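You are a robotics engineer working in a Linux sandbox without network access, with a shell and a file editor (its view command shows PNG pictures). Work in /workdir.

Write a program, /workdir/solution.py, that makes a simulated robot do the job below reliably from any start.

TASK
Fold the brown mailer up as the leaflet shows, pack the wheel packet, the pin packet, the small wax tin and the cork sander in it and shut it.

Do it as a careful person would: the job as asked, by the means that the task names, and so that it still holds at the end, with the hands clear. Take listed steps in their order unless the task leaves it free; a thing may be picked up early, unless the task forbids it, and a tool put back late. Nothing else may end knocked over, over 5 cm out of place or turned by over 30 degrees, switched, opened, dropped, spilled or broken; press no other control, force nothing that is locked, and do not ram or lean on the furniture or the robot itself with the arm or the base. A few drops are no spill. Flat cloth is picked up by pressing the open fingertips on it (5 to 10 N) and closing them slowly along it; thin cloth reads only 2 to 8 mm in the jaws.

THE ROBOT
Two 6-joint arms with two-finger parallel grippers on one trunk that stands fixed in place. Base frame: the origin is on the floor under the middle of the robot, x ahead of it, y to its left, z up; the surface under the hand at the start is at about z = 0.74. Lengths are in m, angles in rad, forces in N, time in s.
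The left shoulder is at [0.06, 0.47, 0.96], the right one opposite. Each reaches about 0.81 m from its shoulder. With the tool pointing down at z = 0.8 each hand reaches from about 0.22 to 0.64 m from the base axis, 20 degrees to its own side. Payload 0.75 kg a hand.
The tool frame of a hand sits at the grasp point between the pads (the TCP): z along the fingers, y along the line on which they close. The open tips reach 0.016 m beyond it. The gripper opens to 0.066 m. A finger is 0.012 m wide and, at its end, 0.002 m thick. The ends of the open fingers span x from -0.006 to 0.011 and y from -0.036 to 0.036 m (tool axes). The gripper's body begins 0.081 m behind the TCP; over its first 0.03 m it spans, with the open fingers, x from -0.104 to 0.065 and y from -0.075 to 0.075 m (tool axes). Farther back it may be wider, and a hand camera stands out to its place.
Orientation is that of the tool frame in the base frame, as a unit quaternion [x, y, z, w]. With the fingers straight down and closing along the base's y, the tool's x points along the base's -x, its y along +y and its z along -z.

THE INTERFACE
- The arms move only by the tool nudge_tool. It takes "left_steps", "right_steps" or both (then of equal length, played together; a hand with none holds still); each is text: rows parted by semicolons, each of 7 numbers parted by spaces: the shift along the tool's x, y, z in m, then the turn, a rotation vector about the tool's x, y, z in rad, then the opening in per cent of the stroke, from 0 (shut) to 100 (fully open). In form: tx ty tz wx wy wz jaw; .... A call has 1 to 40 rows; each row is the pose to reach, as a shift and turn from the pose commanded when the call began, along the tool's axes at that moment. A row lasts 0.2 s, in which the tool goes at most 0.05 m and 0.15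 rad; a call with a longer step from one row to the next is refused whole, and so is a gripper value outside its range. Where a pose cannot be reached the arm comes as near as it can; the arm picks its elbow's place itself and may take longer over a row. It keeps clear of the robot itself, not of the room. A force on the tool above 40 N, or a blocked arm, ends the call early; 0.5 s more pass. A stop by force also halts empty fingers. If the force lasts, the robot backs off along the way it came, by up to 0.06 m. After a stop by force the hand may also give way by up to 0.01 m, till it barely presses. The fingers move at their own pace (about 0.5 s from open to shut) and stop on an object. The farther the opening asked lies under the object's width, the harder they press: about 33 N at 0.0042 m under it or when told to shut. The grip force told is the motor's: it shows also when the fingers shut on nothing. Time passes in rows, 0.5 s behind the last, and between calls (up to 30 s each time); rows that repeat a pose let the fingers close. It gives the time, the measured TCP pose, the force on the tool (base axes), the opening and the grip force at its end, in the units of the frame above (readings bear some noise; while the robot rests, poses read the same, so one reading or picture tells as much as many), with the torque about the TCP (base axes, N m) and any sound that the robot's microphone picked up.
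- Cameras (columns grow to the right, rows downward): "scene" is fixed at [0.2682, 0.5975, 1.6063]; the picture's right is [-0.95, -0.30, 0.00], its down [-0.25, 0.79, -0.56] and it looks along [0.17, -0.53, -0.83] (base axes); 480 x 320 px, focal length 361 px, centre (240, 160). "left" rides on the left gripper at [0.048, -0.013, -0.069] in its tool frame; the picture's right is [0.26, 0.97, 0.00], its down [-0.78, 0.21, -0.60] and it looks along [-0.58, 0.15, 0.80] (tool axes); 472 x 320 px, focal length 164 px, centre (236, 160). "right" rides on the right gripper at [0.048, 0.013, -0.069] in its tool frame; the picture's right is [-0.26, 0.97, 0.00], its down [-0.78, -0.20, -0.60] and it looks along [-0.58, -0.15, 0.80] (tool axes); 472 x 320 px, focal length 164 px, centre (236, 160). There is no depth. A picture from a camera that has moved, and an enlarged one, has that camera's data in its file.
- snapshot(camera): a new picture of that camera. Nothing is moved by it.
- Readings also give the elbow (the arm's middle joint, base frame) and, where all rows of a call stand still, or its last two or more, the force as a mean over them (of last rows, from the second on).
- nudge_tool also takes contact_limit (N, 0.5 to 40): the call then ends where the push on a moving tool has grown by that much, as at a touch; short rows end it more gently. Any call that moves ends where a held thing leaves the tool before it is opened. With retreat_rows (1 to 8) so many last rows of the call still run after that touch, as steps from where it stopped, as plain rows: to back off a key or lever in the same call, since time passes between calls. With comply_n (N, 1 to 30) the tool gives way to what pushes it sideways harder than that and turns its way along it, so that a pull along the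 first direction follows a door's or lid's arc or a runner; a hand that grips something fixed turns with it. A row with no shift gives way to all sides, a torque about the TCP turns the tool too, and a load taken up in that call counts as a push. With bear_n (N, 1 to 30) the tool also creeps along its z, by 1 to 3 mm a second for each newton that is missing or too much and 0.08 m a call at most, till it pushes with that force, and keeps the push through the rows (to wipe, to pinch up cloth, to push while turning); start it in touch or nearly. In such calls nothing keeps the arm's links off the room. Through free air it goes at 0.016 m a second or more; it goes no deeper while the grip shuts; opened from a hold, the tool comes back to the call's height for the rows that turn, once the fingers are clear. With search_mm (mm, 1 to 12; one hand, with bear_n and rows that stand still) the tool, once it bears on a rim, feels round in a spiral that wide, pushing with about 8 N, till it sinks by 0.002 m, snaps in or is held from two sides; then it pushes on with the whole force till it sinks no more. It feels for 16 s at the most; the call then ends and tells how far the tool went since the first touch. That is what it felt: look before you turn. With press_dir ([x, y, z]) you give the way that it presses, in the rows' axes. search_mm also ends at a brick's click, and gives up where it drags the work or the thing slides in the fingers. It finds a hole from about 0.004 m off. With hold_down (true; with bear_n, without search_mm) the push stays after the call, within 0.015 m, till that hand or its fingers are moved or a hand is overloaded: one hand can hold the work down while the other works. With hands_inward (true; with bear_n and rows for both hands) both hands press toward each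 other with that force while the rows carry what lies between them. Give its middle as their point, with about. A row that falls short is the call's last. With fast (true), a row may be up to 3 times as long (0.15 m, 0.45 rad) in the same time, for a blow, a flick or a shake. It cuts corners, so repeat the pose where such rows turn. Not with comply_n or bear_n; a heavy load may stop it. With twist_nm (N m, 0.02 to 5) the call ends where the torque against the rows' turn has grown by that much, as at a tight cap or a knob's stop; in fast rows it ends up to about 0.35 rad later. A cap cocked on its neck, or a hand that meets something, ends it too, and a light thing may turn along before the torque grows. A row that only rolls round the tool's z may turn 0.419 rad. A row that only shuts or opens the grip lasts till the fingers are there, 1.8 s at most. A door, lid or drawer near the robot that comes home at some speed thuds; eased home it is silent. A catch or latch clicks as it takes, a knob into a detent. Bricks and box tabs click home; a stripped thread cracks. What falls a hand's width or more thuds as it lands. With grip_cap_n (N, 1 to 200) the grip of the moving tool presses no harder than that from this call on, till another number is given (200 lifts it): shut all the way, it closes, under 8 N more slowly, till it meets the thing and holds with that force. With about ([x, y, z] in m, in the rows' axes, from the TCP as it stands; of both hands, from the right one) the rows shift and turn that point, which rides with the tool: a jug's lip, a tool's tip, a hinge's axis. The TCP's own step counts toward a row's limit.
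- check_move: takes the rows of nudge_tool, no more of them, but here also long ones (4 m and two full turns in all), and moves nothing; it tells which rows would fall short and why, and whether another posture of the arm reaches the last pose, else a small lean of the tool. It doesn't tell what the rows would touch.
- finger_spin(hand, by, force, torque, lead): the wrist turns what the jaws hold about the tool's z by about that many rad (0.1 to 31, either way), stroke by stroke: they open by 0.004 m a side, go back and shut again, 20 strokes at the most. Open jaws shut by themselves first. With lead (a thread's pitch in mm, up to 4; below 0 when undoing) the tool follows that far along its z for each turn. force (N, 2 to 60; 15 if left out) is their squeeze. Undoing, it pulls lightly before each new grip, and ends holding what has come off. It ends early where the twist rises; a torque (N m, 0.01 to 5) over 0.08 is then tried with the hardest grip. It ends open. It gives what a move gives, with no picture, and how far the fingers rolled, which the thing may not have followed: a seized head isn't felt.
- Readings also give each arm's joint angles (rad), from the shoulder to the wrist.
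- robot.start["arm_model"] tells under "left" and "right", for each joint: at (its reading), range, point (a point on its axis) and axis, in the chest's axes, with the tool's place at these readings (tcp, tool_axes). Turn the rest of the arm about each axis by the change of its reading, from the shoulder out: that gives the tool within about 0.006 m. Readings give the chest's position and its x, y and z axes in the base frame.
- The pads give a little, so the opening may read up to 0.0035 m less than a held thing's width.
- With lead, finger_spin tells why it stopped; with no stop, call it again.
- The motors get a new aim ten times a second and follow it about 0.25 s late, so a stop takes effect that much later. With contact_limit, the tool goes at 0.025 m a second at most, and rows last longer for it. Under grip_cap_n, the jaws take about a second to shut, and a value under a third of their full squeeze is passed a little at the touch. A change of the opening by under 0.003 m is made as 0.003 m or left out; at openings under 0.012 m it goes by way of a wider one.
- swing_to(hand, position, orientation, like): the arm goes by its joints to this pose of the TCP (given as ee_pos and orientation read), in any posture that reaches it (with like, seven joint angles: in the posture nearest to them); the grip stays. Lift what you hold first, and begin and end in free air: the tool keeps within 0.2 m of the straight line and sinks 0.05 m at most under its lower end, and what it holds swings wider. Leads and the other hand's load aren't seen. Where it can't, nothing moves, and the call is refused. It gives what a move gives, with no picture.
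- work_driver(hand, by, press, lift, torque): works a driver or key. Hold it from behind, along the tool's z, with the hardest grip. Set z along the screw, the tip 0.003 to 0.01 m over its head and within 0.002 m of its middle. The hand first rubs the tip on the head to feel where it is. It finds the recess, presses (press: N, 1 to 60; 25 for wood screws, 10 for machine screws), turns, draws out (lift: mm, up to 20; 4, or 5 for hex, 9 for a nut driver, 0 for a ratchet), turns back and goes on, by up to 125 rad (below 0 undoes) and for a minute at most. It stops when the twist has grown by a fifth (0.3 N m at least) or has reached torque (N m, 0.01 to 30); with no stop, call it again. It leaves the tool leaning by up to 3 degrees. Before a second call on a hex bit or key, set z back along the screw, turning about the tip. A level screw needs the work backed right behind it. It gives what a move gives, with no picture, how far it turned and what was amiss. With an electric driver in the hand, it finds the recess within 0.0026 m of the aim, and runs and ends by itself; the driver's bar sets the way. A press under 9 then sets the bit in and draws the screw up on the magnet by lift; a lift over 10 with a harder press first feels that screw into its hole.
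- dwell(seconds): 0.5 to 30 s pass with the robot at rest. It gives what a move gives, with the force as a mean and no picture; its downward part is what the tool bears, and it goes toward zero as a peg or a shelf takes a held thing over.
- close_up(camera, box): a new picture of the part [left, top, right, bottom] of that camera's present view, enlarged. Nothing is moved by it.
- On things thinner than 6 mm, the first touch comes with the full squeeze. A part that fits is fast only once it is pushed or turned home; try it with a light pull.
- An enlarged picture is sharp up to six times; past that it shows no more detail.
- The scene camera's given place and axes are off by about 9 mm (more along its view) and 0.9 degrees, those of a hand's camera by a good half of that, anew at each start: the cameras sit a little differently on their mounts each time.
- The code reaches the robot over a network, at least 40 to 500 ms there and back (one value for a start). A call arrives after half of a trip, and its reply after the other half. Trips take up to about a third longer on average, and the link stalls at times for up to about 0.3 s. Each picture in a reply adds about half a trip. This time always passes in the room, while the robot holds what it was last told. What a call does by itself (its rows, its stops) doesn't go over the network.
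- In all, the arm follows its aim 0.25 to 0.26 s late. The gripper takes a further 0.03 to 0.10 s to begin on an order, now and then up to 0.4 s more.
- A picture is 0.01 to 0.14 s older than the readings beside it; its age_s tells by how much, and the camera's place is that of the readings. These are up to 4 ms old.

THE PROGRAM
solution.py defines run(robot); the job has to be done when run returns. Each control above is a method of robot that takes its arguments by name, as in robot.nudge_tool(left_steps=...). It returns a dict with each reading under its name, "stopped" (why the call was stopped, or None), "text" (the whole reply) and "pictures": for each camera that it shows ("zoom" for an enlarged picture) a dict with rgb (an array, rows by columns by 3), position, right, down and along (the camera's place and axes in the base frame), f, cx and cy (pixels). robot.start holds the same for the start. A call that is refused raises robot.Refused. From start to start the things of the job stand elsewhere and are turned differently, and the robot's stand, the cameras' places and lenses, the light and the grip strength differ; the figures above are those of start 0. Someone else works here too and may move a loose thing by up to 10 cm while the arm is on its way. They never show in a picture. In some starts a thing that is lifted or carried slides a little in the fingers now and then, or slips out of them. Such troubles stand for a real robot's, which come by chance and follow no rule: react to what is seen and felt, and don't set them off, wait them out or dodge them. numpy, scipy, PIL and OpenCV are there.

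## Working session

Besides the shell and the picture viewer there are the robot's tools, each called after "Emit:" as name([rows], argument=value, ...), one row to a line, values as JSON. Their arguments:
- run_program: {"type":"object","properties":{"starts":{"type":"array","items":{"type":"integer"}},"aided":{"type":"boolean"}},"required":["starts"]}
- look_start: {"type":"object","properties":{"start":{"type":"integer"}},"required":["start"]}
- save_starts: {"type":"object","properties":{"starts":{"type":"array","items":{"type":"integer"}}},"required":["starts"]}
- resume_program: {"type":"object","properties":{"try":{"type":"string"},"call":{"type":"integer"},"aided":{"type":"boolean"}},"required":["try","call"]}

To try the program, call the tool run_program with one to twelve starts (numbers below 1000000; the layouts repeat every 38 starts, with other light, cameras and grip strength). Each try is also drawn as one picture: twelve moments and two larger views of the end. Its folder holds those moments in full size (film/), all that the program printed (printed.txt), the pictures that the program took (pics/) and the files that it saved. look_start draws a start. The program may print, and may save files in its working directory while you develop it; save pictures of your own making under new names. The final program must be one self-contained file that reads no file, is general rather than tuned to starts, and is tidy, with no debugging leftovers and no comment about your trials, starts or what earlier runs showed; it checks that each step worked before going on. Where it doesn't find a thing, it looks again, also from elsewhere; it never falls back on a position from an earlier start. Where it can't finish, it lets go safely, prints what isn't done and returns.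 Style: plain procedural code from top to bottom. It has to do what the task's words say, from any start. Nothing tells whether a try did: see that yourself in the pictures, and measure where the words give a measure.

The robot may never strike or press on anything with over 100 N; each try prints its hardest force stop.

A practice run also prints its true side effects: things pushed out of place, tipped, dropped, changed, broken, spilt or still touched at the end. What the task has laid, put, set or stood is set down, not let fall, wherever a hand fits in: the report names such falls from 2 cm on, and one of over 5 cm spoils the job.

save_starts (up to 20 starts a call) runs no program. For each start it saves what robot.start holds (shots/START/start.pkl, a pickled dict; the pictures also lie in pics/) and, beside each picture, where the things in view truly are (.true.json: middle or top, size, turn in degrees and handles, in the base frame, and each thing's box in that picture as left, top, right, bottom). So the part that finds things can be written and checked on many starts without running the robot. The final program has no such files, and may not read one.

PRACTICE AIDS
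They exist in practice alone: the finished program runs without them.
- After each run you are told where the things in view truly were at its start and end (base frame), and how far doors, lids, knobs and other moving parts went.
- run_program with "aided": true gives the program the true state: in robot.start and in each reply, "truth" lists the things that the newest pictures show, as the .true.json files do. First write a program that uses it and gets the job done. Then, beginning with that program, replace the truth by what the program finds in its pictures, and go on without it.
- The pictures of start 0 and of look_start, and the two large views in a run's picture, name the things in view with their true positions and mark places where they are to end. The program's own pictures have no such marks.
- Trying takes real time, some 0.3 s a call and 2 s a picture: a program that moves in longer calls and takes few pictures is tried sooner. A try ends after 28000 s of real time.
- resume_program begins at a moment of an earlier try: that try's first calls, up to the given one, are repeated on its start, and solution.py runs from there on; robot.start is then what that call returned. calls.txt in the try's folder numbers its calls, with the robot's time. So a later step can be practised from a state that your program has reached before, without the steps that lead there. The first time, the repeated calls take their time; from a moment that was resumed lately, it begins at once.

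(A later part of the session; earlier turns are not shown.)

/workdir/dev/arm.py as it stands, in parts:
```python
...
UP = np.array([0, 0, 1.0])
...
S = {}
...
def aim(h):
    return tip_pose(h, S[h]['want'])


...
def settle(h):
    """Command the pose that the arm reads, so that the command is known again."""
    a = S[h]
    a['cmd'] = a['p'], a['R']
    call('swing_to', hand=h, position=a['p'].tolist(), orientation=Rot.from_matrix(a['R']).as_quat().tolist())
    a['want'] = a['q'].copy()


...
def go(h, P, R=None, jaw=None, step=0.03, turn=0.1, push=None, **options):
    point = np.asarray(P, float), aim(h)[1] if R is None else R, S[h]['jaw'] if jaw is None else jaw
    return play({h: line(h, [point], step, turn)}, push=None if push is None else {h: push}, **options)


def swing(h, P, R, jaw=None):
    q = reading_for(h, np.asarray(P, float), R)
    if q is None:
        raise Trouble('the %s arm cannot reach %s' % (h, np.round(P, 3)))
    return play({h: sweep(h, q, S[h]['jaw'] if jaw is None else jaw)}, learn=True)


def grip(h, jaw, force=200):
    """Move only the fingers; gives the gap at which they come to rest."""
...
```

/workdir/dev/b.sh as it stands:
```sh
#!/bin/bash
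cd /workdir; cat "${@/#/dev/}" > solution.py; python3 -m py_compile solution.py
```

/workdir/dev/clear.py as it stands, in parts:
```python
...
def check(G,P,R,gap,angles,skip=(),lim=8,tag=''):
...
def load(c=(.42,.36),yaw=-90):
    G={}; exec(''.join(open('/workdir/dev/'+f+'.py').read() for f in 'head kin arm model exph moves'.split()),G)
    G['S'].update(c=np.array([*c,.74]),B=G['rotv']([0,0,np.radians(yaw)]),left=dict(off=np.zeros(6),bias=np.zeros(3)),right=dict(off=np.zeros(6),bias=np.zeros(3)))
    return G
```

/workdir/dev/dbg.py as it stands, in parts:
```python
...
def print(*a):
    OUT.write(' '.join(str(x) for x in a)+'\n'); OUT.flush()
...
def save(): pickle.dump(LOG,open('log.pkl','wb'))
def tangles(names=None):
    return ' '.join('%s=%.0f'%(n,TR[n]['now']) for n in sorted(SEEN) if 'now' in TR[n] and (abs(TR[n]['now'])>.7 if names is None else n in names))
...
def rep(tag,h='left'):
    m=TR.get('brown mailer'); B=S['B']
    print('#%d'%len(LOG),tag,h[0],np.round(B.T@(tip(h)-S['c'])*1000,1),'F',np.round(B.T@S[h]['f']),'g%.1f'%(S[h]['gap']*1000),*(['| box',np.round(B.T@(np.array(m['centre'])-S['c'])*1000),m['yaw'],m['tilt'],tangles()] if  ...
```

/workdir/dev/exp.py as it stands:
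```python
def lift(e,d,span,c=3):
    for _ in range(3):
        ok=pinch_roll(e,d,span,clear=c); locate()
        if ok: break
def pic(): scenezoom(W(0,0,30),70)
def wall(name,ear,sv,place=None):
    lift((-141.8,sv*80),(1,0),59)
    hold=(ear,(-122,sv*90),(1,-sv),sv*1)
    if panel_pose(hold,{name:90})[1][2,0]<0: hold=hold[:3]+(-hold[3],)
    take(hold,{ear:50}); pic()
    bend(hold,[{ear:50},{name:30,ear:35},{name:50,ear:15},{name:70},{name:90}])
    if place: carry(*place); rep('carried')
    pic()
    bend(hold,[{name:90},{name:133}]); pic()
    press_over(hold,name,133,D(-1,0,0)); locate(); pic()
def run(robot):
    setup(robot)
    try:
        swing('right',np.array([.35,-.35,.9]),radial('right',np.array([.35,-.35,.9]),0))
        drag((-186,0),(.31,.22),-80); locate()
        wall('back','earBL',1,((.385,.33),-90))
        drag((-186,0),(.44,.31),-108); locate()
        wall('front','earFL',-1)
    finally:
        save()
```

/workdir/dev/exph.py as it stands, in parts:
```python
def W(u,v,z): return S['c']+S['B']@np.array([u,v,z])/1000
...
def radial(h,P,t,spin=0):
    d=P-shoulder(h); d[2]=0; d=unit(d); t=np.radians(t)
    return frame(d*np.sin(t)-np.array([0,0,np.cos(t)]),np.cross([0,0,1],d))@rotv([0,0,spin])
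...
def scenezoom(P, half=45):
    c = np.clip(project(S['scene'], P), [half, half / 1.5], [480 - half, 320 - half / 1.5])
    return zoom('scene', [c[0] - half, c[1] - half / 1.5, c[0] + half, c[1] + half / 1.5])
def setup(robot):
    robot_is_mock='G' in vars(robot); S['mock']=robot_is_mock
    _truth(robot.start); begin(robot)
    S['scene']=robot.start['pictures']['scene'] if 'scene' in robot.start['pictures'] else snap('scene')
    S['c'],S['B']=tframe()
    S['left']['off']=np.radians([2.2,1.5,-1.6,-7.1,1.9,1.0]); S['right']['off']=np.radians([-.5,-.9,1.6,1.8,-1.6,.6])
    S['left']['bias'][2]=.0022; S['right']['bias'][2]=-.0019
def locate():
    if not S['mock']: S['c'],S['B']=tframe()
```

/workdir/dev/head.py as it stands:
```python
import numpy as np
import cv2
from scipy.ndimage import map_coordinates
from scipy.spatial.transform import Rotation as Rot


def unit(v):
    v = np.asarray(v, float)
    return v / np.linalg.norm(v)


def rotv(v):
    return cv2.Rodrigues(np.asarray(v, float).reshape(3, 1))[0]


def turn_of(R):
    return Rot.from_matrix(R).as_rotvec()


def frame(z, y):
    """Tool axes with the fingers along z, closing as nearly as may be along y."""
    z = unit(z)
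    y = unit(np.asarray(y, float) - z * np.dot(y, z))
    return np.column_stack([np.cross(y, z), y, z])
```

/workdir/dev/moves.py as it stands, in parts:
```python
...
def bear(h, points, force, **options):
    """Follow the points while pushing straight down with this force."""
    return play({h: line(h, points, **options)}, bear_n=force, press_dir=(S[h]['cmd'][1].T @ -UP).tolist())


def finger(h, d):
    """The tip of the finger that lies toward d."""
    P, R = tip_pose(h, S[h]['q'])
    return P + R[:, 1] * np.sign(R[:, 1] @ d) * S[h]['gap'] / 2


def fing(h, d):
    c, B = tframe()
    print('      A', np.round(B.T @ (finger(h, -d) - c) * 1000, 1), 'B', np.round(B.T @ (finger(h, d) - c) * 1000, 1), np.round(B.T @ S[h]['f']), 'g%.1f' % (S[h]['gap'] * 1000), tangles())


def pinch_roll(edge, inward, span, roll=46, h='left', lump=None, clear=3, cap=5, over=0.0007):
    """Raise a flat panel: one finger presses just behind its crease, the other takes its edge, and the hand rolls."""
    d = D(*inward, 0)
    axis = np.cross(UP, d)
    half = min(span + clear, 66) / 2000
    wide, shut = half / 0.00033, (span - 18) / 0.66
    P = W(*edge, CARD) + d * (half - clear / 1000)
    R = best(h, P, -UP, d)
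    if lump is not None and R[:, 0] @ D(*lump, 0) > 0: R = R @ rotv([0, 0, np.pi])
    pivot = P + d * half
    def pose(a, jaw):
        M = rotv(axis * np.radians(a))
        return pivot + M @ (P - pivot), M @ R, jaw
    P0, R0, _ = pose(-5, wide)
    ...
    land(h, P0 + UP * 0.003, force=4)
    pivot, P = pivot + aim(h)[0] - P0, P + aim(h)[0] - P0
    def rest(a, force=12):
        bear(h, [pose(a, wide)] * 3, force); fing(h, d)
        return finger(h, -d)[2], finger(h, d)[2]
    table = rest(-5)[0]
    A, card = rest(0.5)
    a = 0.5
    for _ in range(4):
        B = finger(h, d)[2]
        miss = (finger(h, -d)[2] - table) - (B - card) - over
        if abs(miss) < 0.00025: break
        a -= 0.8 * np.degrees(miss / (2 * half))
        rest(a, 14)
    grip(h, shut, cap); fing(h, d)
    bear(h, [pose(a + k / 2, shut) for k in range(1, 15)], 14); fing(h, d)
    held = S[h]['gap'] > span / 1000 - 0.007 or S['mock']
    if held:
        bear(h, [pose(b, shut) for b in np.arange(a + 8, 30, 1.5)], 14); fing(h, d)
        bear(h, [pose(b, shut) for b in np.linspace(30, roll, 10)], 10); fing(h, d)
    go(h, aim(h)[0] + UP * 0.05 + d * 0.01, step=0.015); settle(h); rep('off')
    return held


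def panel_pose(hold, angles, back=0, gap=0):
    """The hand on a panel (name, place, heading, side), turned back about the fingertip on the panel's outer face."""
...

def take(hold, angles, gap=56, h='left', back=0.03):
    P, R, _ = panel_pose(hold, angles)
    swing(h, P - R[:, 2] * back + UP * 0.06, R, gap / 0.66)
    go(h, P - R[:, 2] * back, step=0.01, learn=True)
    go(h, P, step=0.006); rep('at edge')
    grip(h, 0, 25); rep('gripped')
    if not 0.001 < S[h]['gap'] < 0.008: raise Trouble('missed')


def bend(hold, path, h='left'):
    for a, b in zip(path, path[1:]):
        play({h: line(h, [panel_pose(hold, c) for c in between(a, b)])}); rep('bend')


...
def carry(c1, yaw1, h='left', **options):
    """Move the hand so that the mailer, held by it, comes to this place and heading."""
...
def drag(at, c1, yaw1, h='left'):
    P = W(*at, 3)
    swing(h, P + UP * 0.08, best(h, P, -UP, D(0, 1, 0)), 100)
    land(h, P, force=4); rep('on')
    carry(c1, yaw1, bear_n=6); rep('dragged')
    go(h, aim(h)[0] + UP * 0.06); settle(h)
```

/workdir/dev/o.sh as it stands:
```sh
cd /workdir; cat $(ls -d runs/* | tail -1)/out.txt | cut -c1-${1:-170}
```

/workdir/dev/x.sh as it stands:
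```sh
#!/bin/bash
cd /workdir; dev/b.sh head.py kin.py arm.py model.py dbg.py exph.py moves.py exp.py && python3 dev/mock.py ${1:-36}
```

Emit:
run_program(starts=[36], aided=true)

```text
start 36: the program crashed; ended at 73 s after 40 calls; force stops 0; side effects: none; picture: runs/033_start36/film.png
truly, at the start (base frame, m): brown mailer middle [0.33, 0.13, 0.741], turned -84.0 degrees; wheel packet middle [0.423, -0.206, 0.765], turned -6.0 degrees; brown mailer inside top [0.334, 0.13, 0.743], turned -84.0 degrees; pin packet middle [0.421, -0.278, 0.765], turned 7.0 degrees; small wax tin middle [0.329, -0.206, 0.765], turned -90.0 degrees; cork sander middle [0.329, -0.278, 0.765], turned -12.0 degrees; goods board middle [0.375, -0.24, 0.748], turned -90.0 degrees; brown mailer right outer wall middle [0.343, 0.008, 0.741], turned to -0.0 degrees (shut 90.0, open 0.0); brown mailer right back ear middle [0.426, 0.024, 0.741], turned to 0.0 degrees (shut 90.0, open 0.0); brown mailer back wall middle [0.416, 0.139, 0.741], turned to -0.0 degrees (shut 90.0, open 0.0); brown mailer right wall top middle [0.346, -0.024, 0.741], turned to 0.0 degrees (shut 90.0, open 0.0); brown mailer right front ear middle [0.258, 0.007, 0.741], turned to -0.0 degrees (shut 90.0, open 0.0); brown mailer front wall middle [0.246, 0.121, 0.741], turned to 0.0 degrees (shut 90.0, open 0.0); brown mailer right inner wall middle [0.35, -0.056, 0.741], turned to 0.0 degrees (shut 90.0, open 0.0); brown mailer right lid wing middle [0.51, 0.045, 0.741], turned to 0.0 degrees (shut 90.0, open 0.0); brown mailer lid middle [0.499, 0.147, 0.741], turned to -0.0 degrees (shut 90.0, open 0.0)
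truly, at the end (base frame, m): brown mailer middle [0.311, 0.2, 0.742], turned -81.0 degrees; wheel packet middle [0.423, -0.206, 0.765], turned -6.0 degrees; brown mailer inside top [0.315, 0.2, 0.743], turned -81.0 degrees; pin packet middle [0.421, -0.278, 0.765], turned 7.0 degrees; small wax tin middle [0.329, -0.206, 0.765], turned -90.0 degrees; cork sander middle [0.329, -0.278, 0.765], turned -12.0 degrees; brown mailer left back ear middle [0.376, 0.326, 0.746], turned to 11.2 degrees (shut 90.0, open 0.0); brown mailer left lid wing middle [0.463, 0.329, 0.742], turned to 0.1 degrees (shut 90.0, open 0.0); brown mailer left outer wall middle [0.292, 0.321, 0.742], turned to 0.0 degrees (shut 90.0, open 0.0); brown mailer left wall top middle [0.287, 0.353, 0.742], turned to -0.2 degrees (shut 90.0, open 0.0); brown mailer back wall middle [0.396, 0.213, 0.742], turned to -0.0 degrees (shut 90.0, open 0.0); brown mailer left inner wall middle [0.282, 0.384, 0.742], turned to 0.2 degrees (shut 90.0, open 0.0); brown mailer lid middle [0.479, 0.227, 0.742], turned to 0.0 degrees (shut 90.0, open 0.0); brown mailer tuck flap middle [0.558, 0.24, 0.742], turned to -0.0 degrees (shut 90.0, open 0.0); brown mailer left front ear middle [0.21, 0.3, 0.742], turned to 0.1 degrees (shut 90.0, open 0.0); goods board middle [0.375, -0.24, 0.748], turned -90.0 degrees
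truly, parts that move: brown mailer right outer wall turns from 90 (shut) to 0 (open) degrees: -0 at the start, -0 to -0 on the way, -0 at the end; brown mailer right back ear turns from 90 (shut) to 0 (open) degrees: 0 at the start, 0 to 0 on the way, 0 at the end; brown mailer back wall turns from 90 (shut) to 0 (open) degrees: -0 at the start, -0 to 0.1 on the way, -0 at the end; brown mailer right wall top turns from 90 (shut) to 0 (open) degrees: 0 at the start, 0 to 0 on the way, 0 at the end; brown mailer right front ear turns from 90 (shut) to 0 (open) degrees: -0 at the start, -0 to -0 on the way, -0 at the end; brown mailer front wall turns from 90 (shut) to 0 (open) degrees: 0 at the start, 0 to 0.1 on the way, 0.1 at the end; brown mailer right inner wall turns from 90 (shut) to 0 (open) degrees: 0 at the start, 0 to 0 on the way, 0 at the end; brown mailer right lid wing turns from 90 (shut) to 0 (open) degrees: 0 at the start, 0 to 0 on the way, 0 at the end
Traceback (most recent call last):
  File "solution.py", line 517, in run
    wall('back','earBL',1,((.385,.33),-90))
    ~~~~^^^^^^^^^^^^^^^^^^^^^^^^^^^^^^^^^^^
  File "solution.py", line 506, in wall
    take(hold,{ear:50}); pic()
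    ~~~~^^^^^^^^^^^^^^^
  File "solution.py", line 454, in take
    if not 0.001 < S[h]['gap'] < 0.008: raise Trouble('missed')
                                        ^^^^^^^^^^^^^^^^^^^^^^^
<run_path>.Trouble: missed
```

```bash
cd /workdir; dev/o.sh 150
```

```text
#13 on l [-185.6    1.2    2.8] F [-0.  1. 11.] g65.9 | box [0. 0. 2.] -84.0 0 
#14 dragged l [-177.7    9.2    3.6] F [ 7.  2. 13.] g65.8 | box [14.  1.  2.] -82.0 0 
      A [-145.3   79.1   -1.5] B [-82.3  79.8   4.2] [-5. -7. 19.] g63.3 
      A [-144.4   80.     1.9] B [-82.9  79.9   1.6] [-3. -5.  6.] g61.5 
      A [-144.6   78.6   -1. ] B [-82.9  79.4   1.8] [-0.  0.  9.] g61.7 
      A [-144.1   79.2   -1.5] B [-82.7  79.5   1.4] [-3. -4. 18.] g61.5 
      A [-144.5   79.2   -0.8] B [-82.9  79.5   1.7] [-4. -6. 16.] g61.7 
      A [-144.2   78.5   -0.7] B [-83.3  78.8   1.6] [-3. -5.  8.] g61.0 
      A [-143.6   78.5    6.9] B [-83.   79.    1.5] [-2. -3. 17.] g60.8 earBL=8
      A [-134.1   78.4   29.8] B [-83.5  79.1   1.9] [-1. -3. 17.] g57.8 earBL=36
      A [-113.1   79.    31.3] B [-84.4  79.    2.5] [-1. -3. 11.] g40.7 earBL=14
#36 off l [-96.1  78.8  60.9] F [1. 0. 2.] g41.7 | box [-3.  3.  2.] -82.0 0 earBL=14
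#39 at edge l [-111.    91.4   26.7] F [-0.  6. -2.] g55.7 | box [ 8. -4.  2.] -81.0 0 earBL=7
#40 gripped l [-110.5   89.7   25.4] F [ 0.  6. -3.] g0.0 | box [ 9. -5.  2.] -81.0 0 earBL=11
```

```bash
cd /workdir/dev; python3 - <<'E'
s=open('moves.py').read()
a=s.index("    bear(h, [pose(a + k / 2, shut) for k in range(1, 15)]"); b=s.index("    go(h, aim(h)[0] + UP * 0.05 + d * 0.01")
s=s[:a]+'''    held = S[h]['gap'] > span / 1000 - 0.009 or S['mock']
    if held:
        bear(h, [pose(a + (roll - a) * (k / 36) ** 1.6, shut) for k in range(1, 37)], 11); fing(h, d)
        held = S[h]['gap'] > span / 1000 - 0.012 or S['mock']
'''+s[b:]
s=s.replace("roll=46","roll=44")
open('moves.py','w').write(s)
E
./x.sh
cat > /workdir/dev/r.sh <<'E'
E
rm /workdir/dev/r.sh
```

```text
ok 36 121 calls 195 s
```

Emit:
run_program(starts=[36], aided=true)

```text
start 36: the program crashed; ended at 66 s after 35 calls; force stops 0; side effects: none; picture: runs/034_start36/film.png
truly, at the start (base frame, m): brown mailer middle [0.33, 0.13, 0.741], turned -84.0 degrees; wheel packet middle [0.423, -0.206, 0.765], turned -6.0 degrees; brown mailer inside top [0.334, 0.13, 0.743], turned -84.0 degrees; pin packet middle [0.421, -0.278, 0.765], turned 7.0 degrees; small wax tin middle [0.329, -0.206, 0.765], turned -90.0 degrees; cork sander middle [0.329, -0.278, 0.765], turned -12.0 degrees; goods board middle [0.375, -0.24, 0.748], turned -90.0 degrees; brown mailer right outer wall middle [0.343, 0.008, 0.741], turned to -0.0 degrees (shut 90.0, open 0.0); brown mailer right back ear middle [0.426, 0.024, 0.741], turned to 0.0 degrees (shut 90.0, open 0.0); brown mailer back wall middle [0.416, 0.139, 0.741], turned to -0.0 degrees (shut 90.0, open 0.0); brown mailer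 right wall top middle [0.346, -0.024, 0.741], turned to 0.0 degrees (shut 90.0, open 0.0); brown mailer right front ear middle [0.258, 0.007, 0.741], turned to -0.0 degrees (shut 90.0, open 0.0); brown mailer front wall middle [0.246, 0.121, 0.741], turned to 0.0 degrees (shut 90.0, open 0.0); brown mailer right inner wall middle [0.35, -0.056, 0.741], turned to 0.0 degrees (shut 90.0, open 0.0); brown mailer right lid wing middle [0.51, 0.045, 0.741], turned to 0.0 degrees (shut 90.0, open 0.0); brown mailer lid middle [0.499, 0.147, 0.741], turned to -0.0 degrees (shut 90.0, open 0.0)
truly, at the end (base frame, m): brown mailer middle [0.312, 0.192, 0.742], turned -80.0 degrees; wheel packet middle [0.423, -0.206, 0.765], turned -6.0 degrees; brown mailer inside top [0.315, 0.193, 0.743], turned -80.0 degrees; pin packet middle [0.421, -0.278, 0.765], turned 7.0 degrees; small wax tin middle [0.329, -0.206, 0.765], turned -90.0 degrees; cork sander middle [0.329, -0.278, 0.765], turned -12.0 degrees; brown mailer left back ear middle [0.375, 0.318, 0.748], turned to 15.5 degrees (shut 90.0, open 0.0); brown mailer left lid wing middle [0.462, 0.322, 0.742], turned to 0.1 degrees (shut 90.0, open 0.0); brown mailer left outer wall middle [0.291, 0.313, 0.742], turned to 0.0 degrees (shut 90.0, open 0.0); brown mailer left wall top middle [0.286, 0.345, 0.742], turned to -0.2 degrees (shut 90.0, open 0.0); brown mailer back wall middle [0.396, 0.206, 0.742], turned to -0.0 degrees (shut 90.0, open 0.0); brown mailer left inner wall middle [0.28, 0.376, 0.742], turned to 0.2 degrees (shut 90.0, open 0.0); brown mailer lid middle [0.479, 0.22, 0.742], turned to 0.0 degrees (shut 90.0, open 0.0); brown mailer tuck flap middle [0.558, 0.234, 0.742], turned to -0.0 degrees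 (shut 90.0, open 0.0); brown mailer left front ear middle [0.209, 0.291, 0.742], turned to 0.0 degrees (shut 90.0, open 0.0); goods board middle [0.375, -0.24, 0.748], turned -90.0 degrees
truly, parts that move: brown mailer right outer wall turns from 90 (shut) to 0 (open) degrees: -0 at the start, -0 to -0 on the way, -0 at the end; brown mailer right back ear turns from 90 (shut) to 0 (open) degrees: 0 at the start, 0 to 0 on the way, 0 at the end; brown mailer back wall turns from 90 (shut) to 0 (open) degrees: -0 at the start, -0 to -0 on the way, -0 at the end; brown mailer right wall top turns from 90 (shut) to 0 (open) degrees: 0 at the start, 0 to 0 on the way, 0 at the end; brown mailer right front ear turns from 90 (shut) to 0 (open) degrees: -0 at the start, -0 to -0 on the way, -0 at the end; brown mailer front wall turns from 90 (shut) to 0 (open) degrees: 0 at the start, 0 to 0.1 on the way, 0.1 at the end; brown mailer right inner wall turns from 90 (shut) to 0 (open) degrees: 0 at the start, 0 to 0 on the way, 0 at the end; brown mailer right lid wing turns from 90 (shut) to 0 (open) degrees: 0 at the start, 0 to 0 on the way, 0 at the end
Traceback (most recent call last):
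  File "solution.py", line 516, in run
    wall('back','earBL',1,((.385,.33),-90))
    ~~~~^^^^^^^^^^^^^^^^^^^^^^^^^^^^^^^^^^^
  File "solution.py", line 505, in wall
    take(hold,{ear:50}); pic()
    ~~~~^^^^^^^^^^^^^^^
  File "solution.py", line 453, in take
    if not 0.001 < S[h]['gap'] < 0.008: raise Trouble('missed')
                                        ^^^^^^^^^^^^^^^^^^^^^^^
<run_path>.Trouble: missed
```

```bash
cd /workdir; dev/o.sh 150
```

```text
#12 on l [-186.1   -0.1    2.7] F [ 1. -0.  8.] g65.9 | box [0. 0. 2.] -84.0 0 
#13 dragged l [-177.7    8.6    3.6] F [ 7.  3. 11.] g65.8 | box [13.  1.  2.] -82.0 0 
      A [-143.8   80.9   -1.2] B [-82.1  81.    4.4] [-1. -0. 12.] g62.0 
      A [-143.5   81.8    1.6] B [-82.   81.5   1.5] [-5. -6. 13.] g61.5 
      A [-143.3   82.5   -0.6] B [-81.2  82.1   1.6] [-1.  0. 12.] g62.2 
      A [-143.1   82.5   -0.4] B [-81.2  82.1   1.7] [-1. -2. 11.] g62.0 
      A [-126.5   81.2   38.1] B [-88.9  81.3   2.3] [-4. -4. 15.] g51.9 earBL=49
move cut short: stopped in row 4 (left hand): the held thing left the tool; the commanded pose is now the measured one
#31 off l [-99.4  79.5  48.5] F [ 0. -0.  2.] g42.6 | box [4. 1. 1.] -82.0 0 earBL=20
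#34 at edge l [-111.3   91.6   27.5] F [ 0.  7. -4.] g55.4 | box [10. -5.  1.] -81.0 0 earBL=13
#35 gripped l [-110.5   90.6   27.1] F [ 0.  5. -3.] g0.0 | box [11. -5.  2.] -80.0 0 earBL=16
```

```bash
cd /workdir/dev; cat clear.py; cat /tmp/c.py | head -30; cat mock.py
```

```text
"""clearance of the hand model to table and panels, mm, mailer frame"""
import numpy as np,cv2
def _box(x,y,d,n=4):
    g=np.stack(np.meshgrid(*[np.linspace(a,b,max(2,int(abs(b-a)/n)+1)) for a,b in(x,y,d)]),-1).reshape(-1,3); return g
def hand(gap):
    parts={}
    for s,nm in((1,'f+'),(-1,'f-')):
        P=[]
        for d in np.arange(0,90,2.):
            w=5.5+min(d,70)*.307; yi=gap/2+.096*d; yo=gap/2+min(2+.4*d,26)
            P+=[(x,s*y,d) for x in np.linspace(-w,w,7) for y in np.linspace(yi,yo,3)]
        parts[nm]=np.array(P)
    o=np.array([2.5,0,0])
    parts['rail']=_box((-18,20),(-75,75),(90,115))-o; parts['cam']=_box((20,65),(-23,-3),(88,110))-o
    parts['motor']=_box((-60,22),(-22,22),(115,150),6)-o; parts['lump']=_box((-110,-60),(-21,21),(113,155),6)-o; parts['wrist']=_box((-33,33),(-33,33),(150,250),10)-o
    return {k:v*[1,1,-1] for k,v in parts.items()}
def check(G,P,R,gap,angles,skip=(),lim=8,tag=''):
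    S=G['S']; p=S['B'].T@(P-S['c'])*1000; M=S['B'].T@R; F=G['fold'](angles); out=[]
    for k,v in hand(gap).items():
        X=v@M.T+p
        if X[:,2].min()<lim: out.append('%s/table %.0f'%(k,X[:,2].min()))
        Wd=X@S['B'].T/1000+S['c']; m=np.maximum(Wd[:,0]-.175,Wd[:,2]-.83).min()*1000
        if m<25: out.append('%s/platform %.0f'%(k,m))
        if Wd[:,0].max()>.6: out.append('%s/x %.3f'%(k,Wd[:,0].max()))
        for n,(Rn,t) in F.items():
            if n in skip and k[0]=='f': continue
            L=(X-t)@Rn; dz=np.maximum(np.abs(L[:,2]-1.5)-1.5,0); i=np.where(dz<lim)[0]
            if not len(i): continue
            c=np.array(G['PANELS'][n][3],'f4'); lo,hi=c.min(0)-lim,c.max(0)+lim; i=i[((L[i,:2]>lo)&(L[i,:2]<hi)).all(1)]
            if not len(i): continue
            d=min(np.hypot(max(-cv2.pointPolygonTest(c,(float(L[j,0]),float(L[j,1])),True),0),dz[j]) for j in i)
            if d<lim: out.append('%s/%s %.0f'%(k,n,d))
    q=G['reading_for']('left',P,R)
    print(tag,'q',None if q is None else np.round(q,1),*out)
def load(c=(.42,.36),yaw=-90):
    G={}; exec(''.join(open('/workdir/dev/'+f+'.py').read() for f in 'head kin arm model exph moves'.split()),G)
    G['S'].update(c=np.array([*c,.74]),B=G['rotv']([0,0,np.radians(yaw)]),left=dict(off=np.zeros(6),bias=np.zeros(3)),right=dict(off=np.zeros(6),bias=np.zeros(3)))
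    return G
import sys; sys.path.insert(0,'/workdir/dev')
from clear import *
for wall,ear,sv,oth in(('back','earBL',1,{}),('front','earFL',-1,{'back':92,'earBL':20})):
  G=load((.42,.32),-108)
  for sign in(1,-1):
    hold=(ear,(-120,sv*90),(1,-sv),sign)
    if G['panel_pose'](hold,{wall:90})[1][2,0]<0: continue
    print(wall,sign)
    for a,e in((0,50),(15,45),(30,35),(50,15),(70,0),(90,0),(120,0),(133,0))[5*(sv>0):]:
        A={wall:a,ear:e,**oth}; P,R,_=G['panel_pose'](hold,A); check(G,P,R,3,A,skip=[ear],tag=(a,e))
    for a,(P,R,j) in zip((138,143,149,155,162,169,175,175,175,170,150,130,110,92,92),G['over_poses'](hold,wall,133,G['D'](-1,0,0))):
        check(G,P,R,j*.66,{wall:a,**oth},tag=a,skip=[ear])
"""ideal robot for dry runs: python3 dev/mock.py START [run call]"""
import sys,os,pickle,json,runpy,glob,numpy as np
from scipy.spatial.transform import Rotation as Rot
sys.path.insert(0,'/workdir/dev')
K={}; exec(open('/workdir/dev/head.py').read()+open('/workdir/dev/kin.py').read(),K)
class Refused(Exception): pass
class Robot:
    Refused=Refused
    def __init__(s,st):
        s.start=pickle.load(open(f'/workdir/shots/{st}/start.pkl','rb'))
        th={}
        for c in ['scene','left','right']:
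            for t in json.load(open(f'/workdir/shots/{st}/pics/000_{c}.true.json'))['things']: th[t['name']]=t
        for n in 'left outer wall,left inner wall,left wall top,right outer wall,right inner wall,right wall top,front wall,back wall,lid,tuck flap,left lid wing,right lid wing,left front ear,left back ear,right front ear,right back ear'.split(','):
            th['brown mailer '+n]={'name':'brown mailer '+n,'now':20.,'centre':[0,0,0],'pivot':[0,0,0]}
        s.start['truth']=s.truth=list(th.values())
        s.a={h:[np.array(s.start[h+'_ee_pos']),Rot.from_quat(s.start[h+'_orientation']).as_matrix(),100] for h in('left','right')}
        s.t=0; s.n=0; s.bad=0
    def rep(s,**k):
        s.n+=1
        r={'stopped':None,'text':'','t':s.t,'pictures':{},'truth':s.truth}
        for h,(p,R,j) in s.a.items():
            q=K['joints'](h,p,R); q=np.zeros(6) if q is None else q
            r.update({h+'_ee_pos':list(p),h+'_orientation':list(Rot.from_matrix(R).as_quat()),h+"_ft_force":[0,0,20*((K['pose_of'](h,q+s.G['S'][h]['off'])[0]+.016*R[:,2])[2]<.741+.008*(h=='right'))],h+'_wrist_torque':[0,0,0],h+'_finger_gap':max(j*.00066,.002),h+'_finger_force':0,h+'_joint angles':list(np.insert(q,2,0))})
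        r.update(k); return r
    def nudge_tool(s,left_steps=None,right_steps=None,**o):
        stop=None
        for h,st in(('left',left_steps),('right',right_steps)):
            if not st: continue
            rows=np.array([[float(x) for x in r.split()] for r in st.split(';')]); assert len(rows)<=40
            p0,R0,_=s.a[h]; p,R=p0,R0; q0=K['joints'](h,p,R); bad=set()
            for r in rows:
                p1=p0+R0@r[:3]; R1=R0@Rot.from_rotvec(r[3:6]).as_matrix()
                assert np.linalg.norm(p1-p)<.0501 and Rot.from_matrix(R.T@R1).magnitude()<.1501 and 0<=r[6]<=100
                p,R=p1,R1; q=K['joints'](h,p,R)
                if q is None: bad.add('reach')
                else:
                    if q[4]<.22: bad.add('singular')
                    if q[4]>2.15 or abs(q[3])>3 or abs(q[5])>3 or q[1]>1.2 or q[2]>3.05 or q[1]<-1.8: bad.add('limit')
                    if q0 is not None and abs(q-q0).max()>.4: bad.add('jump')
                q0=q; TP,TR=K['pose_of'](h,q+s.G['S'][h]['off']) if q is not None else (p,R)
                for c in [(x,y,z) for x,y,z in [(-.11,.02,-.125),(-.11,-.02,-.125),(-.1,.02,-.097),(-.1,-.02,-.097),(.065,0,-.08),(.02,.075,-.074),(.02,-.075,-.074),(-.018,.075,-.074),(-.018,-.075,-.074),(0,.04,-.2),(0,-.04,-.2),(.04,0,-.2),(-.04,0,-.2)]]:
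                    w=TP+TR@c
                    if w[2]<.744: bad.add('table')
                    if w[2]<.845 and w[0]<.185: bad.add('platform')
                if 'contact_limit' in o and (p+.016*R[:,2])[2]<.741: stop='touch'; break
            if bad and s.bad<8: s.bad+=1; print('call',s.n+1,h,bad,np.round(p,3),q if q is None else np.round(q,2))
            s.a[h]=[p,R,rows[-1,6]]; s.t+=.2*len(rows)+.8
        return s.rep(stopped=stop)
    def swing_to(s,hand,position,orientation,**o):
        s.a[hand][:2]=np.array(position),Rot.from_quat(orientation).as_matrix(); return s.rep()
    def dwell(s,seconds): s.t+=seconds; return s.rep()
    def snapshot(s,camera): return s.rep(pictures={camera:s.start['pictures'][camera]})
    def close_up(s,camera,box): return s.rep(pictures={'zoom':s.start['pictures'][camera]})
if __name__=='__main__':
    os.makedirs('/tmp/mock',exist_ok=True); os.chdir('/tmp/mock')
    for st in sys.argv[1:]:
        r=Robot(int(st)); r.G={}; exec(compile(open('/workdir/solution.py').read(),'/workdir/solution.py','exec'),r.G); r.G['run'](r); print('ok',st,r.n,'calls',round(r.t),'s')
```

```bash
cd /workdir/dev; python3 - <<'E'
s=open('moves.py').read()
s=s.replace("held = S[h]['gap'] > span / 1000 - 0.009 or S['mock']","held = S[h]['gap'] > shut * 0.00066 + 0.004 or S['mock']")
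s=s.replace("held = S[h]['gap'] > span / 1000 - 0.012 or S['mock']","held = S[h]['gap'] > shut * 0.00066 + 0.004 or S['mock']")
s=s.replace("(span - 18) / 0.66","(span - 22) / 0.66")
s=s.replace("    go(h, aim(h)[0] + UP * 0.05 + d * 0.01, step=0.015); settle(h); rep('off')","    away(h, UP * 0.05 + d * 0.01); settle(h); rep('off')")
s=s.replace("def finger(h, d):",'''def away(h, shift):
    """Draw the hand off; the robot stops once where a held thing leaves the fingers."""
    P = aim(h)[0] + shift
    for _ in range(2):
        if go(h, P, step=0.015):
            return


def finger(h, d):''')
s=s.replace('''    swing(h, P - R[:, 2] * back + UP * 0.06, R, gap / 0.66)
    go(h, P - R[:, 2] * back, step=0.01, learn=True)
''','''    before = P - unit(R[:, 2] * [1, 1, 0]) * back
    swing(h, before + UP * 0.07, R, gap / 0.66)
    go(h, before, step=0.01, learn=True)
''')
s=s.replace("def take(hold, angles, gap=56, h='left', back=0.03)","def take(hold, angles, gap=56, h='left', back=0.035)")
open('moves.py','w').write(s)
s=open('exp.py').read()
s=s.replace('''    for _ in range(3):
        ok=pinch_roll(e,d,span,clear=c); locate()
        if ok: break
''','''    n=0
    for _ in range(4):
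        n+=pinch_roll(e,d,span,clear=c); locate()
        if n==2: break
''')
open('exp.py','w').write(s)
s=open('dbg.py').read()
s=s.replace("def tangles(","def tangles(")
open('dbg.py','w').write(s)
s=open('moves.py').read()
s=s.replace("bear(h, [pose(a, wide)] * 3, force); fing(h, d)","bear(h, [pose(a, wide)] * 3, force)")
open('moves.py','w').write(s)
E
./x.sh
```

```text
ok 36 157 calls 255 s
```

Emit:
run_program(starts=[36], aided=true)

```text
start 36: the program crashed; ended at 255 s after 161 calls; force stops 0; side effects: none; picture: runs/035_start36/film.png
truly, at the start (base frame, m): brown mailer middle [0.33, 0.13, 0.741], turned -84.0 degrees; wheel packet middle [0.423, -0.206, 0.765], turned -6.0 degrees; brown mailer inside top [0.334, 0.13, 0.743], turned -84.0 degrees; pin packet middle [0.421, -0.278, 0.765], turned 7.0 degrees; small wax tin middle [0.329, -0.206, 0.765], turned -90.0 degrees; cork sander middle [0.329, -0.278, 0.765], turned -12.0 degrees; goods board middle [0.375, -0.24, 0.748], turned -90.0 degrees; brown mailer right outer wall middle [0.343, 0.008, 0.741], turned to -0.0 degrees (shut 90.0, open 0.0); brown mailer right back ear middle [0.426, 0.024, 0.741], turned to 0.0 degrees (shut 90.0, open 0.0); brown mailer back wall middle [0.416, 0.139, 0.741], turned to -0.0 degrees (shut 90.0, open 0.0); brown mailer right wall top middle [0.346, -0.024, 0.741], turned to 0.0 degrees (shut 90.0, open 0.0); brown mailer right front ear middle [0.258, 0.007, 0.741], turned to -0.0 degrees (shut 90.0, open 0.0); brown mailer front wall middle [0.246, 0.121, 0.741], turned to 0.0 degrees (shut 90.0, open 0.0); brown mailer right inner wall middle [0.35, -0.056, 0.741], turned to 0.0 degrees (shut 90.0, open 0.0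); brown mailer right lid wing middle [0.51, 0.045, 0.741], turned to 0.0 degrees (shut 90.0, open 0.0); brown mailer lid middle [0.499, 0.147, 0.741], turned to -0.0 degrees (shut 90.0, open 0.0)
truly, at the end (base frame, m): brown mailer middle [0.403, 0.326, 0.742], turned -110.0 degrees; wheel packet middle [0.423, -0.206, 0.765], turned -6.0 degrees; brown mailer inside top [0.407, 0.325, 0.743], turned -110.0 degrees; pin packet middle [0.421, -0.278, 0.765], turned 7.0 degrees; small wax tin middle [0.329, -0.206, 0.765], turned -90.0 degrees; cork sander middle [0.329, -0.278, 0.765], turned -12.0 degrees; brown mailer left front ear middle [0.363, 0.463, 0.742], turned to 0.0 degrees (shut 90.0, open 0.0); brown mailer left outer wall middle [0.445, 0.441, 0.742], turned to 0.1 degrees (shut 90.0, open 0.0); brown mailer left wall top middle [0.456, 0.472, 0.742], turned to -0.0 degrees (shut 90.0, open 0.0); brown mailer front wall middle [0.323, 0.355, 0.742], turned to -0.0 degrees (shut 90.0, open 0.0); brown mailer left inner wall middle [0.467, 0.502, 0.742], turned to 0.0 degrees (shut 90.0, open 0.0); brown mailer left back ear middle [0.51, 0.409, 0.764], turned to 3.2 degrees (shut 90.0, open 0.0); goods board middle [0.375, -0.24, 0.748], turned -90.0 degrees; brown mailer back wall middle [0.473, 0.301, 0.765], turned to 52.2 degrees (shut 90.0, open 0.0); brown mailer right front ear middle [0.285, 0.247, 0.742], turned to 0.7 degrees (shut 90.0, open 0.0); brown mailer left lid wing middle [0.558, 0.38, 0.831], turned to -0.2 degrees (shut 90.0, open 0.0)
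truly, parts that move: brown mailer right outer wall turns from 90 (shut) to 0 (open) degrees: -0 at the start, -0 to -0 on the way, -0 at the end; brown mailer right back ear turns from 90 (shut) to 0 (open) degrees: 0 at the start, 0 to 0 on the way, 0 at the end; brown mailer back wall turns from 90 (shut) to 0 (open) degrees: -0 at the start, -0.2 to 130.7 on the way, 52.2 at the end; brown mailer right wall top turns from 90 (shut) to 0 (open) degrees: 0 at the start, 0 to 0 on the way, 0 at the end; brown mailer right front ear turns from 90 (shut) to 0 (open) degrees: -0 at the start, -0 to 0.7 on the way, 0.7 at the end; brown mailer front wall turns from 90 (shut) to 0 (open) degrees: 0 at the start, -0.3 to 1.1 on the way, -0 at the end; brown mailer right inner wall turns from 90 (shut) to 0 (open) degrees: 0 at the start, 0 to 0 on the way, 0 at the end; brown mailer right lid wing turns from 90 (shut) to 0 (open) degrees: 0 at the start, 0 to 0 on the way, 0 at the end
Traceback (most recent call last):
  File "solution.py", line 528, in run
    wall('front','earFL',-1)
    ~~~~^^^^^^^^^^^^^^^^^^^^
  File "solution.py", line 515, in wall
    take(hold,{ear:50}); pic()
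    ~~~~^^^^^^^^^^^^^^^
  File "solution.py", line 462, in take
    if not 0.001 < S[h]['gap'] < 0.008: raise Trouble('missed')
                                        ^^^^^^^^^^^^^^^^^^^^^^^
<run_path>.Trouble: missed
```

```bash
cd /workdir; dev/o.sh 150
```

```text
#12 on l [-185.9   -0.9    2.8] F [-3. -4. 11.] g65.9 | box [0. 0. 2.] -84.0 0 
#13 dragged l [-176.9    9.4    3.6] F [ 9.  3. 14.] g65.9 | box [16.  0.  2.] -83.0 0 
      A [-144.    78.4   -0.9] B [-84.6  79.2   1.6] [ 1.  0. 11.] g59.4 
      A [-128.5   76.6   36.3] B [-92.9  77.4   2.5] [-2. -2. 16.] g49.1 earBL=45
move cut short: stopped in row 3 (left hand): the held thing left the tool; the commanded pose is now the measured one
#34 off l [-93.7  82.5  79.6] F [-0.  1.  1.] g37.4 | box [5. 5. 2.] -83.0 0 earBL=18
      A [-139.6   78.9   -0.6] B [-83.6  79.6   1.5] [-2. -5. 13.] g56.0 earBL=18
      A [-124.8   78.4   33.6] B [-91.5  78.8   2.1] [ 0.  0. 14.] g45.8 earBL=64
move cut short: stopped in row 4 (left hand): the held thing left the tool; the commanded pose is now the measured one
#56 off l [-92.9  81.6  79.4] F [0. 0. 1.] g36.1 | box [16.  4. 37.] -83.0 12 earBL=51
#59 at edge l [-111.1   91.4   26.4] F [ 1.  7. -3.] g56.1 | box [-1.  0.  2.] -83.0 0 earBL=30
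#61 gripped l [-110.4   91.2   26.6] F [0. 4. 0.] g2.0 | box [ 6. -2.  2.] -83.0 0 earBL=50
#63 bend l [-115.1   77.3   35.5] F [ 0.  6. -1.] g2.4 | box [ 8. -4.  2.] -83.0 1 back=26 earBL=35
#64 bend l [-119.4   73.6   34. ] F [0. 4. 3.] g2.9 | box [ 7. -6.  3.] -84.0 1 back=42 earBL=14
#65 bend l [-120.7   68.9   34.3] F [ 0.  4. -2.] g2.7 | box [ 5. -8.  1.] -85.0 0 back=65
#66 bend l [-120.4   58.4   38.4] F [-1.  2.  3.] g2.9 | box [ 5. -8.  2.] -85.0 0 back=84
#67 carried l [-120.4   56.    36. ] F [ 3. -6.  3.] g2.1 | box [25. 36.  2.] -69.0 0 back=88 earBL=-20
#69 bend l [-121.2   34.5   27.6] F [0. 2. 3.] g2.1 | box [ 9. -0.  2.] -91.0 0 back=130 earFL=1 front=1
#71 press l [-124.5   31.4   23.1] F [ 0. -2. -0.] g14.1 | box [10. -8.  1.] -86.0 0 back=100 earBL=8 earFL=1 front=1
#72 press l [-128.1   28.1   21.1] F [-0. -2.  0.] g18.3 | box [ 11. -10.   2.] -85.0 0 back=90 earBL=10 earFL=1 front=1
#73 press l [-129.6   20.3   18.1] F [-0. -1. -4.] g25.8 | box [ 30. -28.   1.] -81.0 0 back=62 earBL=3 earFL=1
#74 press l [-132.9   15.9   16.8] F [ 1. -2. -3.] g31.6 | box [ 39. -32.   1.] -81.0 0 back=54 earBL=4 earFL=1
#75 press l [-135.4   17.2   15. ] F [-0. -2. -3.] g34.7 | box [ 52. -40.   4.] -81.0 2 back=53 earBL=4 earFL=1
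#76 press l [-134.4   14.6   11.9] F [ 0. -5.  2.] g34.7 | box [ 70. -50.   9.] -80.0 7 back=52 earBL=4 earFL=1
#77 press l [-133.5   11.8    5.7] F [-0.  6. -3.] g34.7 | box [ 87. -60.  13.] -78.0 12 back=52 earBL=4 earFL=1
#78 press l [-133.3   10.     1.8] F [0. 2. 2.] g34.7 | box [ 97. -65.  17.] -77.0 16 back=52 earBL=4 earFL=1
#79 press l [-128.9   16.5    5.7] F [-2. -6.  2.] g19.7 | box [ 98. -65.  17.] -77.0 16 back=52 earBL=4 earFL=1
#80 press l [-124.1   24.1    9.3] F [ 2. -1. -3.] g7.3 | box [ 98. -66.  15.] -77.0 14 back=51 earBL=4 earFL=1
#81 press l [-124.2   25.9   19. ] F [ 1. -5.  1.] g7.3 | box [ 98. -68.   1.] -77.0 0 back=52 earBL=4 earFL=1
#82 press l [-123.7   34.9   27.5] F [ 2. -4.  2.] g7.3 | box [ 98. -68.   1.] -77.0 0 back=52 earBL=4 earFL=1
#83 press l [-124.4   44.7   32. ] F [ 2. -5.  2.] g7.3 | box [ 98. -68.   1.] -77.0 0 back=52 earBL=4 earFL=1
#84 press l [-124.9   55.3   33.1] F [ 1. -7.  2.] g7.3 | box [ 98. -68.   1.] -77.0 0 back=52 earBL=4 earFL=1
#85 press l [-125.    64.2   31.6] F [ 2. -5.  2.] g7.3 | box [ 98. -68.   1.] -77.0 0 back=52 earBL=4 earFL=1
#86 off l [-173.3   63.6   74.4] F [ 1. -2. -2.] g7.3 | box [ 98. -68.   1.] -77.0 0 back=52 earBL=4 earFL=1
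#94 on l [-184.7    1.5    2.8] F [5. 1. 9.] g65.9 | box [0. 0. 2.] -77.0 0 back=52 earBL=4 earFL=1 front=1
#95 dragged l [-183.8   -0.4   -0.9] F [ 4. -7.  8.] g65.9 | box [ 32. -43.   2.] -106.0 0 back=51 earBL=3 earFL=1
      A [-120.4  -78.     1.2] B [-81.9 -77.4   1.4] [ 3. -0. 17.] g38.5 back=52 earBL=3
#113 off l [-103.8  -80.3   40.8] F [ 1. -0.  3.] g37.5 | box [-9.  0.  1.] -107.0 0 back=52 earBL=3
      A [-121.4  -79.6    1.5] B [-83.9 -78.7   1.5] [ 2. -0.  9.] g37.5 back=52 earBL=3
#128 off l [-104.7  -80.1   41.9] F [ 0. -0.  2.] g37.0 | box [-9.  1.  1.] -108.0 0 back=52 earBL=3
      A [-120.8  -78.5    1.9] B [-84.5 -77.6   1.5] [1. 0. 5.] g36.3 back=52 earBL=3
#141 off l [-103.4  -80.4   44.3] F [ 1. -1.  2.] g36.1 | box [-9.  0.  1.] -109.0 0 back=52 earBL=3
      A [-123.3  -76.9    1. ] B [-84.8 -76.5   1.1] [ 5. -4. 13.] g38.5 back=52 earBL=3
#157 off l [-104.   -80.4   36.8] F [-0. -0.  2.] g37.5 | box [-8.  2.  2.] -110.0 0 back=52 earBL=3
#160 at edge l [-111.3  -90.5   25.8] F [-1. -1.  2.] g55.4 | box [0. 0. 2.] -110.0 0 back=52 earBL=3
#161 gripped l [-110.3  -90.1   25.4] F [-1.  0.  2.] g0.0 | box [0. 0. 2.] -110.0 0 back=52 earBL=3
```

```bash
cd /workdir
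cat > /tmp/c.py <<'E'
import sys; sys.path.insert(0,'/workdir/dev')
from clear import *
psi=np.radians(float(sys.argv[1]))
for wall,ear,sv,oth,c,yaw in(('back','earBL',1,{},(.385,.33),-90),('front','earFL',-1,{'back':90,'earBL':-10},(.42,.32),-100)):
  G=load(c,yaw)
  for sign in(1,-1):
    hold=(ear,(-115,sv*92),(np.cos(psi),-sv*np.sin(psi)),sign)
    if G['panel_pose'](hold,{wall:90})[1][2,0]<0: continue
    print(wall,sign)
    for a,e in((0,50),(15,45),(30,35),(50,20),(70,5),(90,0),(110,-5),(130,-20),(145,-20),(150,-20),(155,-20),(160,-20),(150,-33),(165,-42),(175,-47)):
        A={wall:a,ear:e,**oth}; P,R,_=G['panel_pose'](hold,A); check(G,P,R,3,A,skip=[ear],tag=(a,e))
E
python3 /tmp/c.py 30
```

```text
back 1
(0, 50) q [-0.2  1.   1.2  0.5  1.7  2.7] wrist/x 0.628
(15, 45) q [-0.2  0.8  1.4  0.6  1.4  2.4]
(30, 35) q [-0.3  0.8  1.6  0.7  1.3  2. ]
(50, 20) q [-0.3  0.8  1.7  0.8  1.4  1.4]
(70, 5) q [-0.4  0.8  1.7  0.9  1.4  1. ] lump/table -5
(90, 0) q [-0.4  0.8  1.8  1.   1.3  0.5] lump/table -4
(110, -5) q [-0.4  0.7  1.9  1.   1.3  0.1] lump/table -5
(130, -20) q [-0.4  0.7  2.   1.   1.2 -0.3]
(145, -20) q [-0.5  0.7  2.1  1.2  1.1 -0.7]
(150, -20) q [-0.5  0.7  2.1  1.3  1.1 -0.9] rail/table 5 rail/innerL 7
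(155, -20) q [-0.5  0.7  2.2  1.3  1.1 -1. ] rail/table -1 rail/innerL 1
(160, -20) q [-0.5  0.7  2.2  1.4  1.1 -1.2] rail/table -7 rail/innerL 0
(150, -33) q [-0.4  0.6  2.1  1.1  1.  -0.8]
(165, -42) q [-0.4  0.5  2.3  1.3  0.8 -1.2]
(175, -47) q [-0.4  0.5  2.4  1.6  0.8 -1.6]
front -1
(0, 50) q [-0.5  0.5  2.5  1.5  0.8 -1.9]
(15, 45) q [-0.4  0.4  2.4  1.2  0.9 -1.3]
(30, 35) q [-0.4  0.5  2.2  0.9  1.  -0.9]
(50, 20) q [-0.4  0.6  2.1  0.9  1.2 -0.4]
(70, 5) q [-0.5  0.7  2.   0.9  1.3 -0. ] lump/table -5
(90, 0) q [-0.4  0.7  1.9  0.8  1.4  0.4] lump/table -4
(110, -5) q [-0.4  0.8  1.8  0.8  1.4  0.8] lump/table -5
(130, -20) q [-0.3  0.7  1.8  0.7  1.4  1.3]
(145, -20) q [-0.3  0.8  1.6  0.7  1.5  1.6]
(150, -20) q [-0.3  0.9  1.6  0.6  1.6  1.7] rail/table 5 rail/innerL 7
(155, -20) q [-0.3  0.9  1.5  0.6  1.6  1.8] rail/table -1 rail/innerL 1
(160, -20) q [-0.3  1.   1.5  0.6  1.7  1.9] rail/table -7 rail/innerL 0
(150, -33) q [-0.3  0.7  1.7  0.6  1.4  1.8]
(165, -42) q [-0.2  0.8  1.6  0.5  1.4  2.2]
(175, -47) q [-0.1  0.8  1.5  0.4  1.5  2.4]
```

```bash
cd /workdir; python3 /tmp/c.py 38 | grep -v '\]$'; cd dev; cat > exp.py <<'E'
def lift(e,d,span,c=3):
    n=0
    for _ in range(4):
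        n+=pinch_roll(e,d,span,roll=37,clear=c); locate()
        if n==2: break
def pic(): scenezoom(W(0,0,30),70)
def wall(name,ear,sv,place=None):
    lift((-141.8,sv*80),(1,0),59)
    hold=(ear,(-115,sv*92),(.79,-sv*.62),sv*1)
    if panel_pose(hold,{name:90})[1][2,0]<0: hold=hold[:3]+(-hold[3],)
    take(hold,{ear:50}); pic()
    if place: carry(*place); rep('carried')
    bend(hold,[{ear:50},{name:30,ear:35},{name:50,ear:20},{name:70,ear:5},{name:90},{name:125,ear:-10},{name:140,ear:-22},{name:150,ear:-33},{name:165,ear:-42}]); pic()
    bend(hold,[{name:165,ear:-42},{name:175,ear:-47}]); pic()
    bend(hold,[{name:175,ear:-47},{name:140,ear:-22},{name:110},{name:90}]); pic()
    grip('left',40); P,R=aim('left'); go('left',P-R[:,2]*.05); rep('off'); locate()
def run(robot):
    setup(robot)
    try:
        swing('right',np.array([.35,-.35,.9]),radial('right',np.array([.35,-.35,.9]),0))
        drag((-186,0),(.31,.22),-80); locate()
        wall('back','earBL',1,((.37,.33),-90))
    finally:
        save()
E
./x.sh
```

```text
back 1
(0, 50) q [-0.1  1.1  1.   0.4  1.9  2.7] wrist/x 0.655
(15, 45) q [-0.2  0.9  1.3  0.5  1.6  2.4] wrist/x 0.617
(155, -20) q [-0.5  0.6  2.3  1.5  1.  -1.2] rail/table 3 rail/innerL 1
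(160, -20) q [-0.5  0.7  2.3  1.6  1.1 -1.3] rail/table -4 rail/innerL 0
front -1
(155, -20) q [-0.2  0.9  1.4  0.5  1.7  1.8] rail/table 3 rail/innerL 1
(160, -20) q [-0.2  1.   1.4  0.5  1.8  1.9] rail/table -4 rail/innerL 0
(175, -47) q [-0.1  0.9  1.4  0.4  1.7  2.4] rail/wingL 1 cam/earBL 8 wrist/x 0.607
ok 36 74 calls 122 s
```

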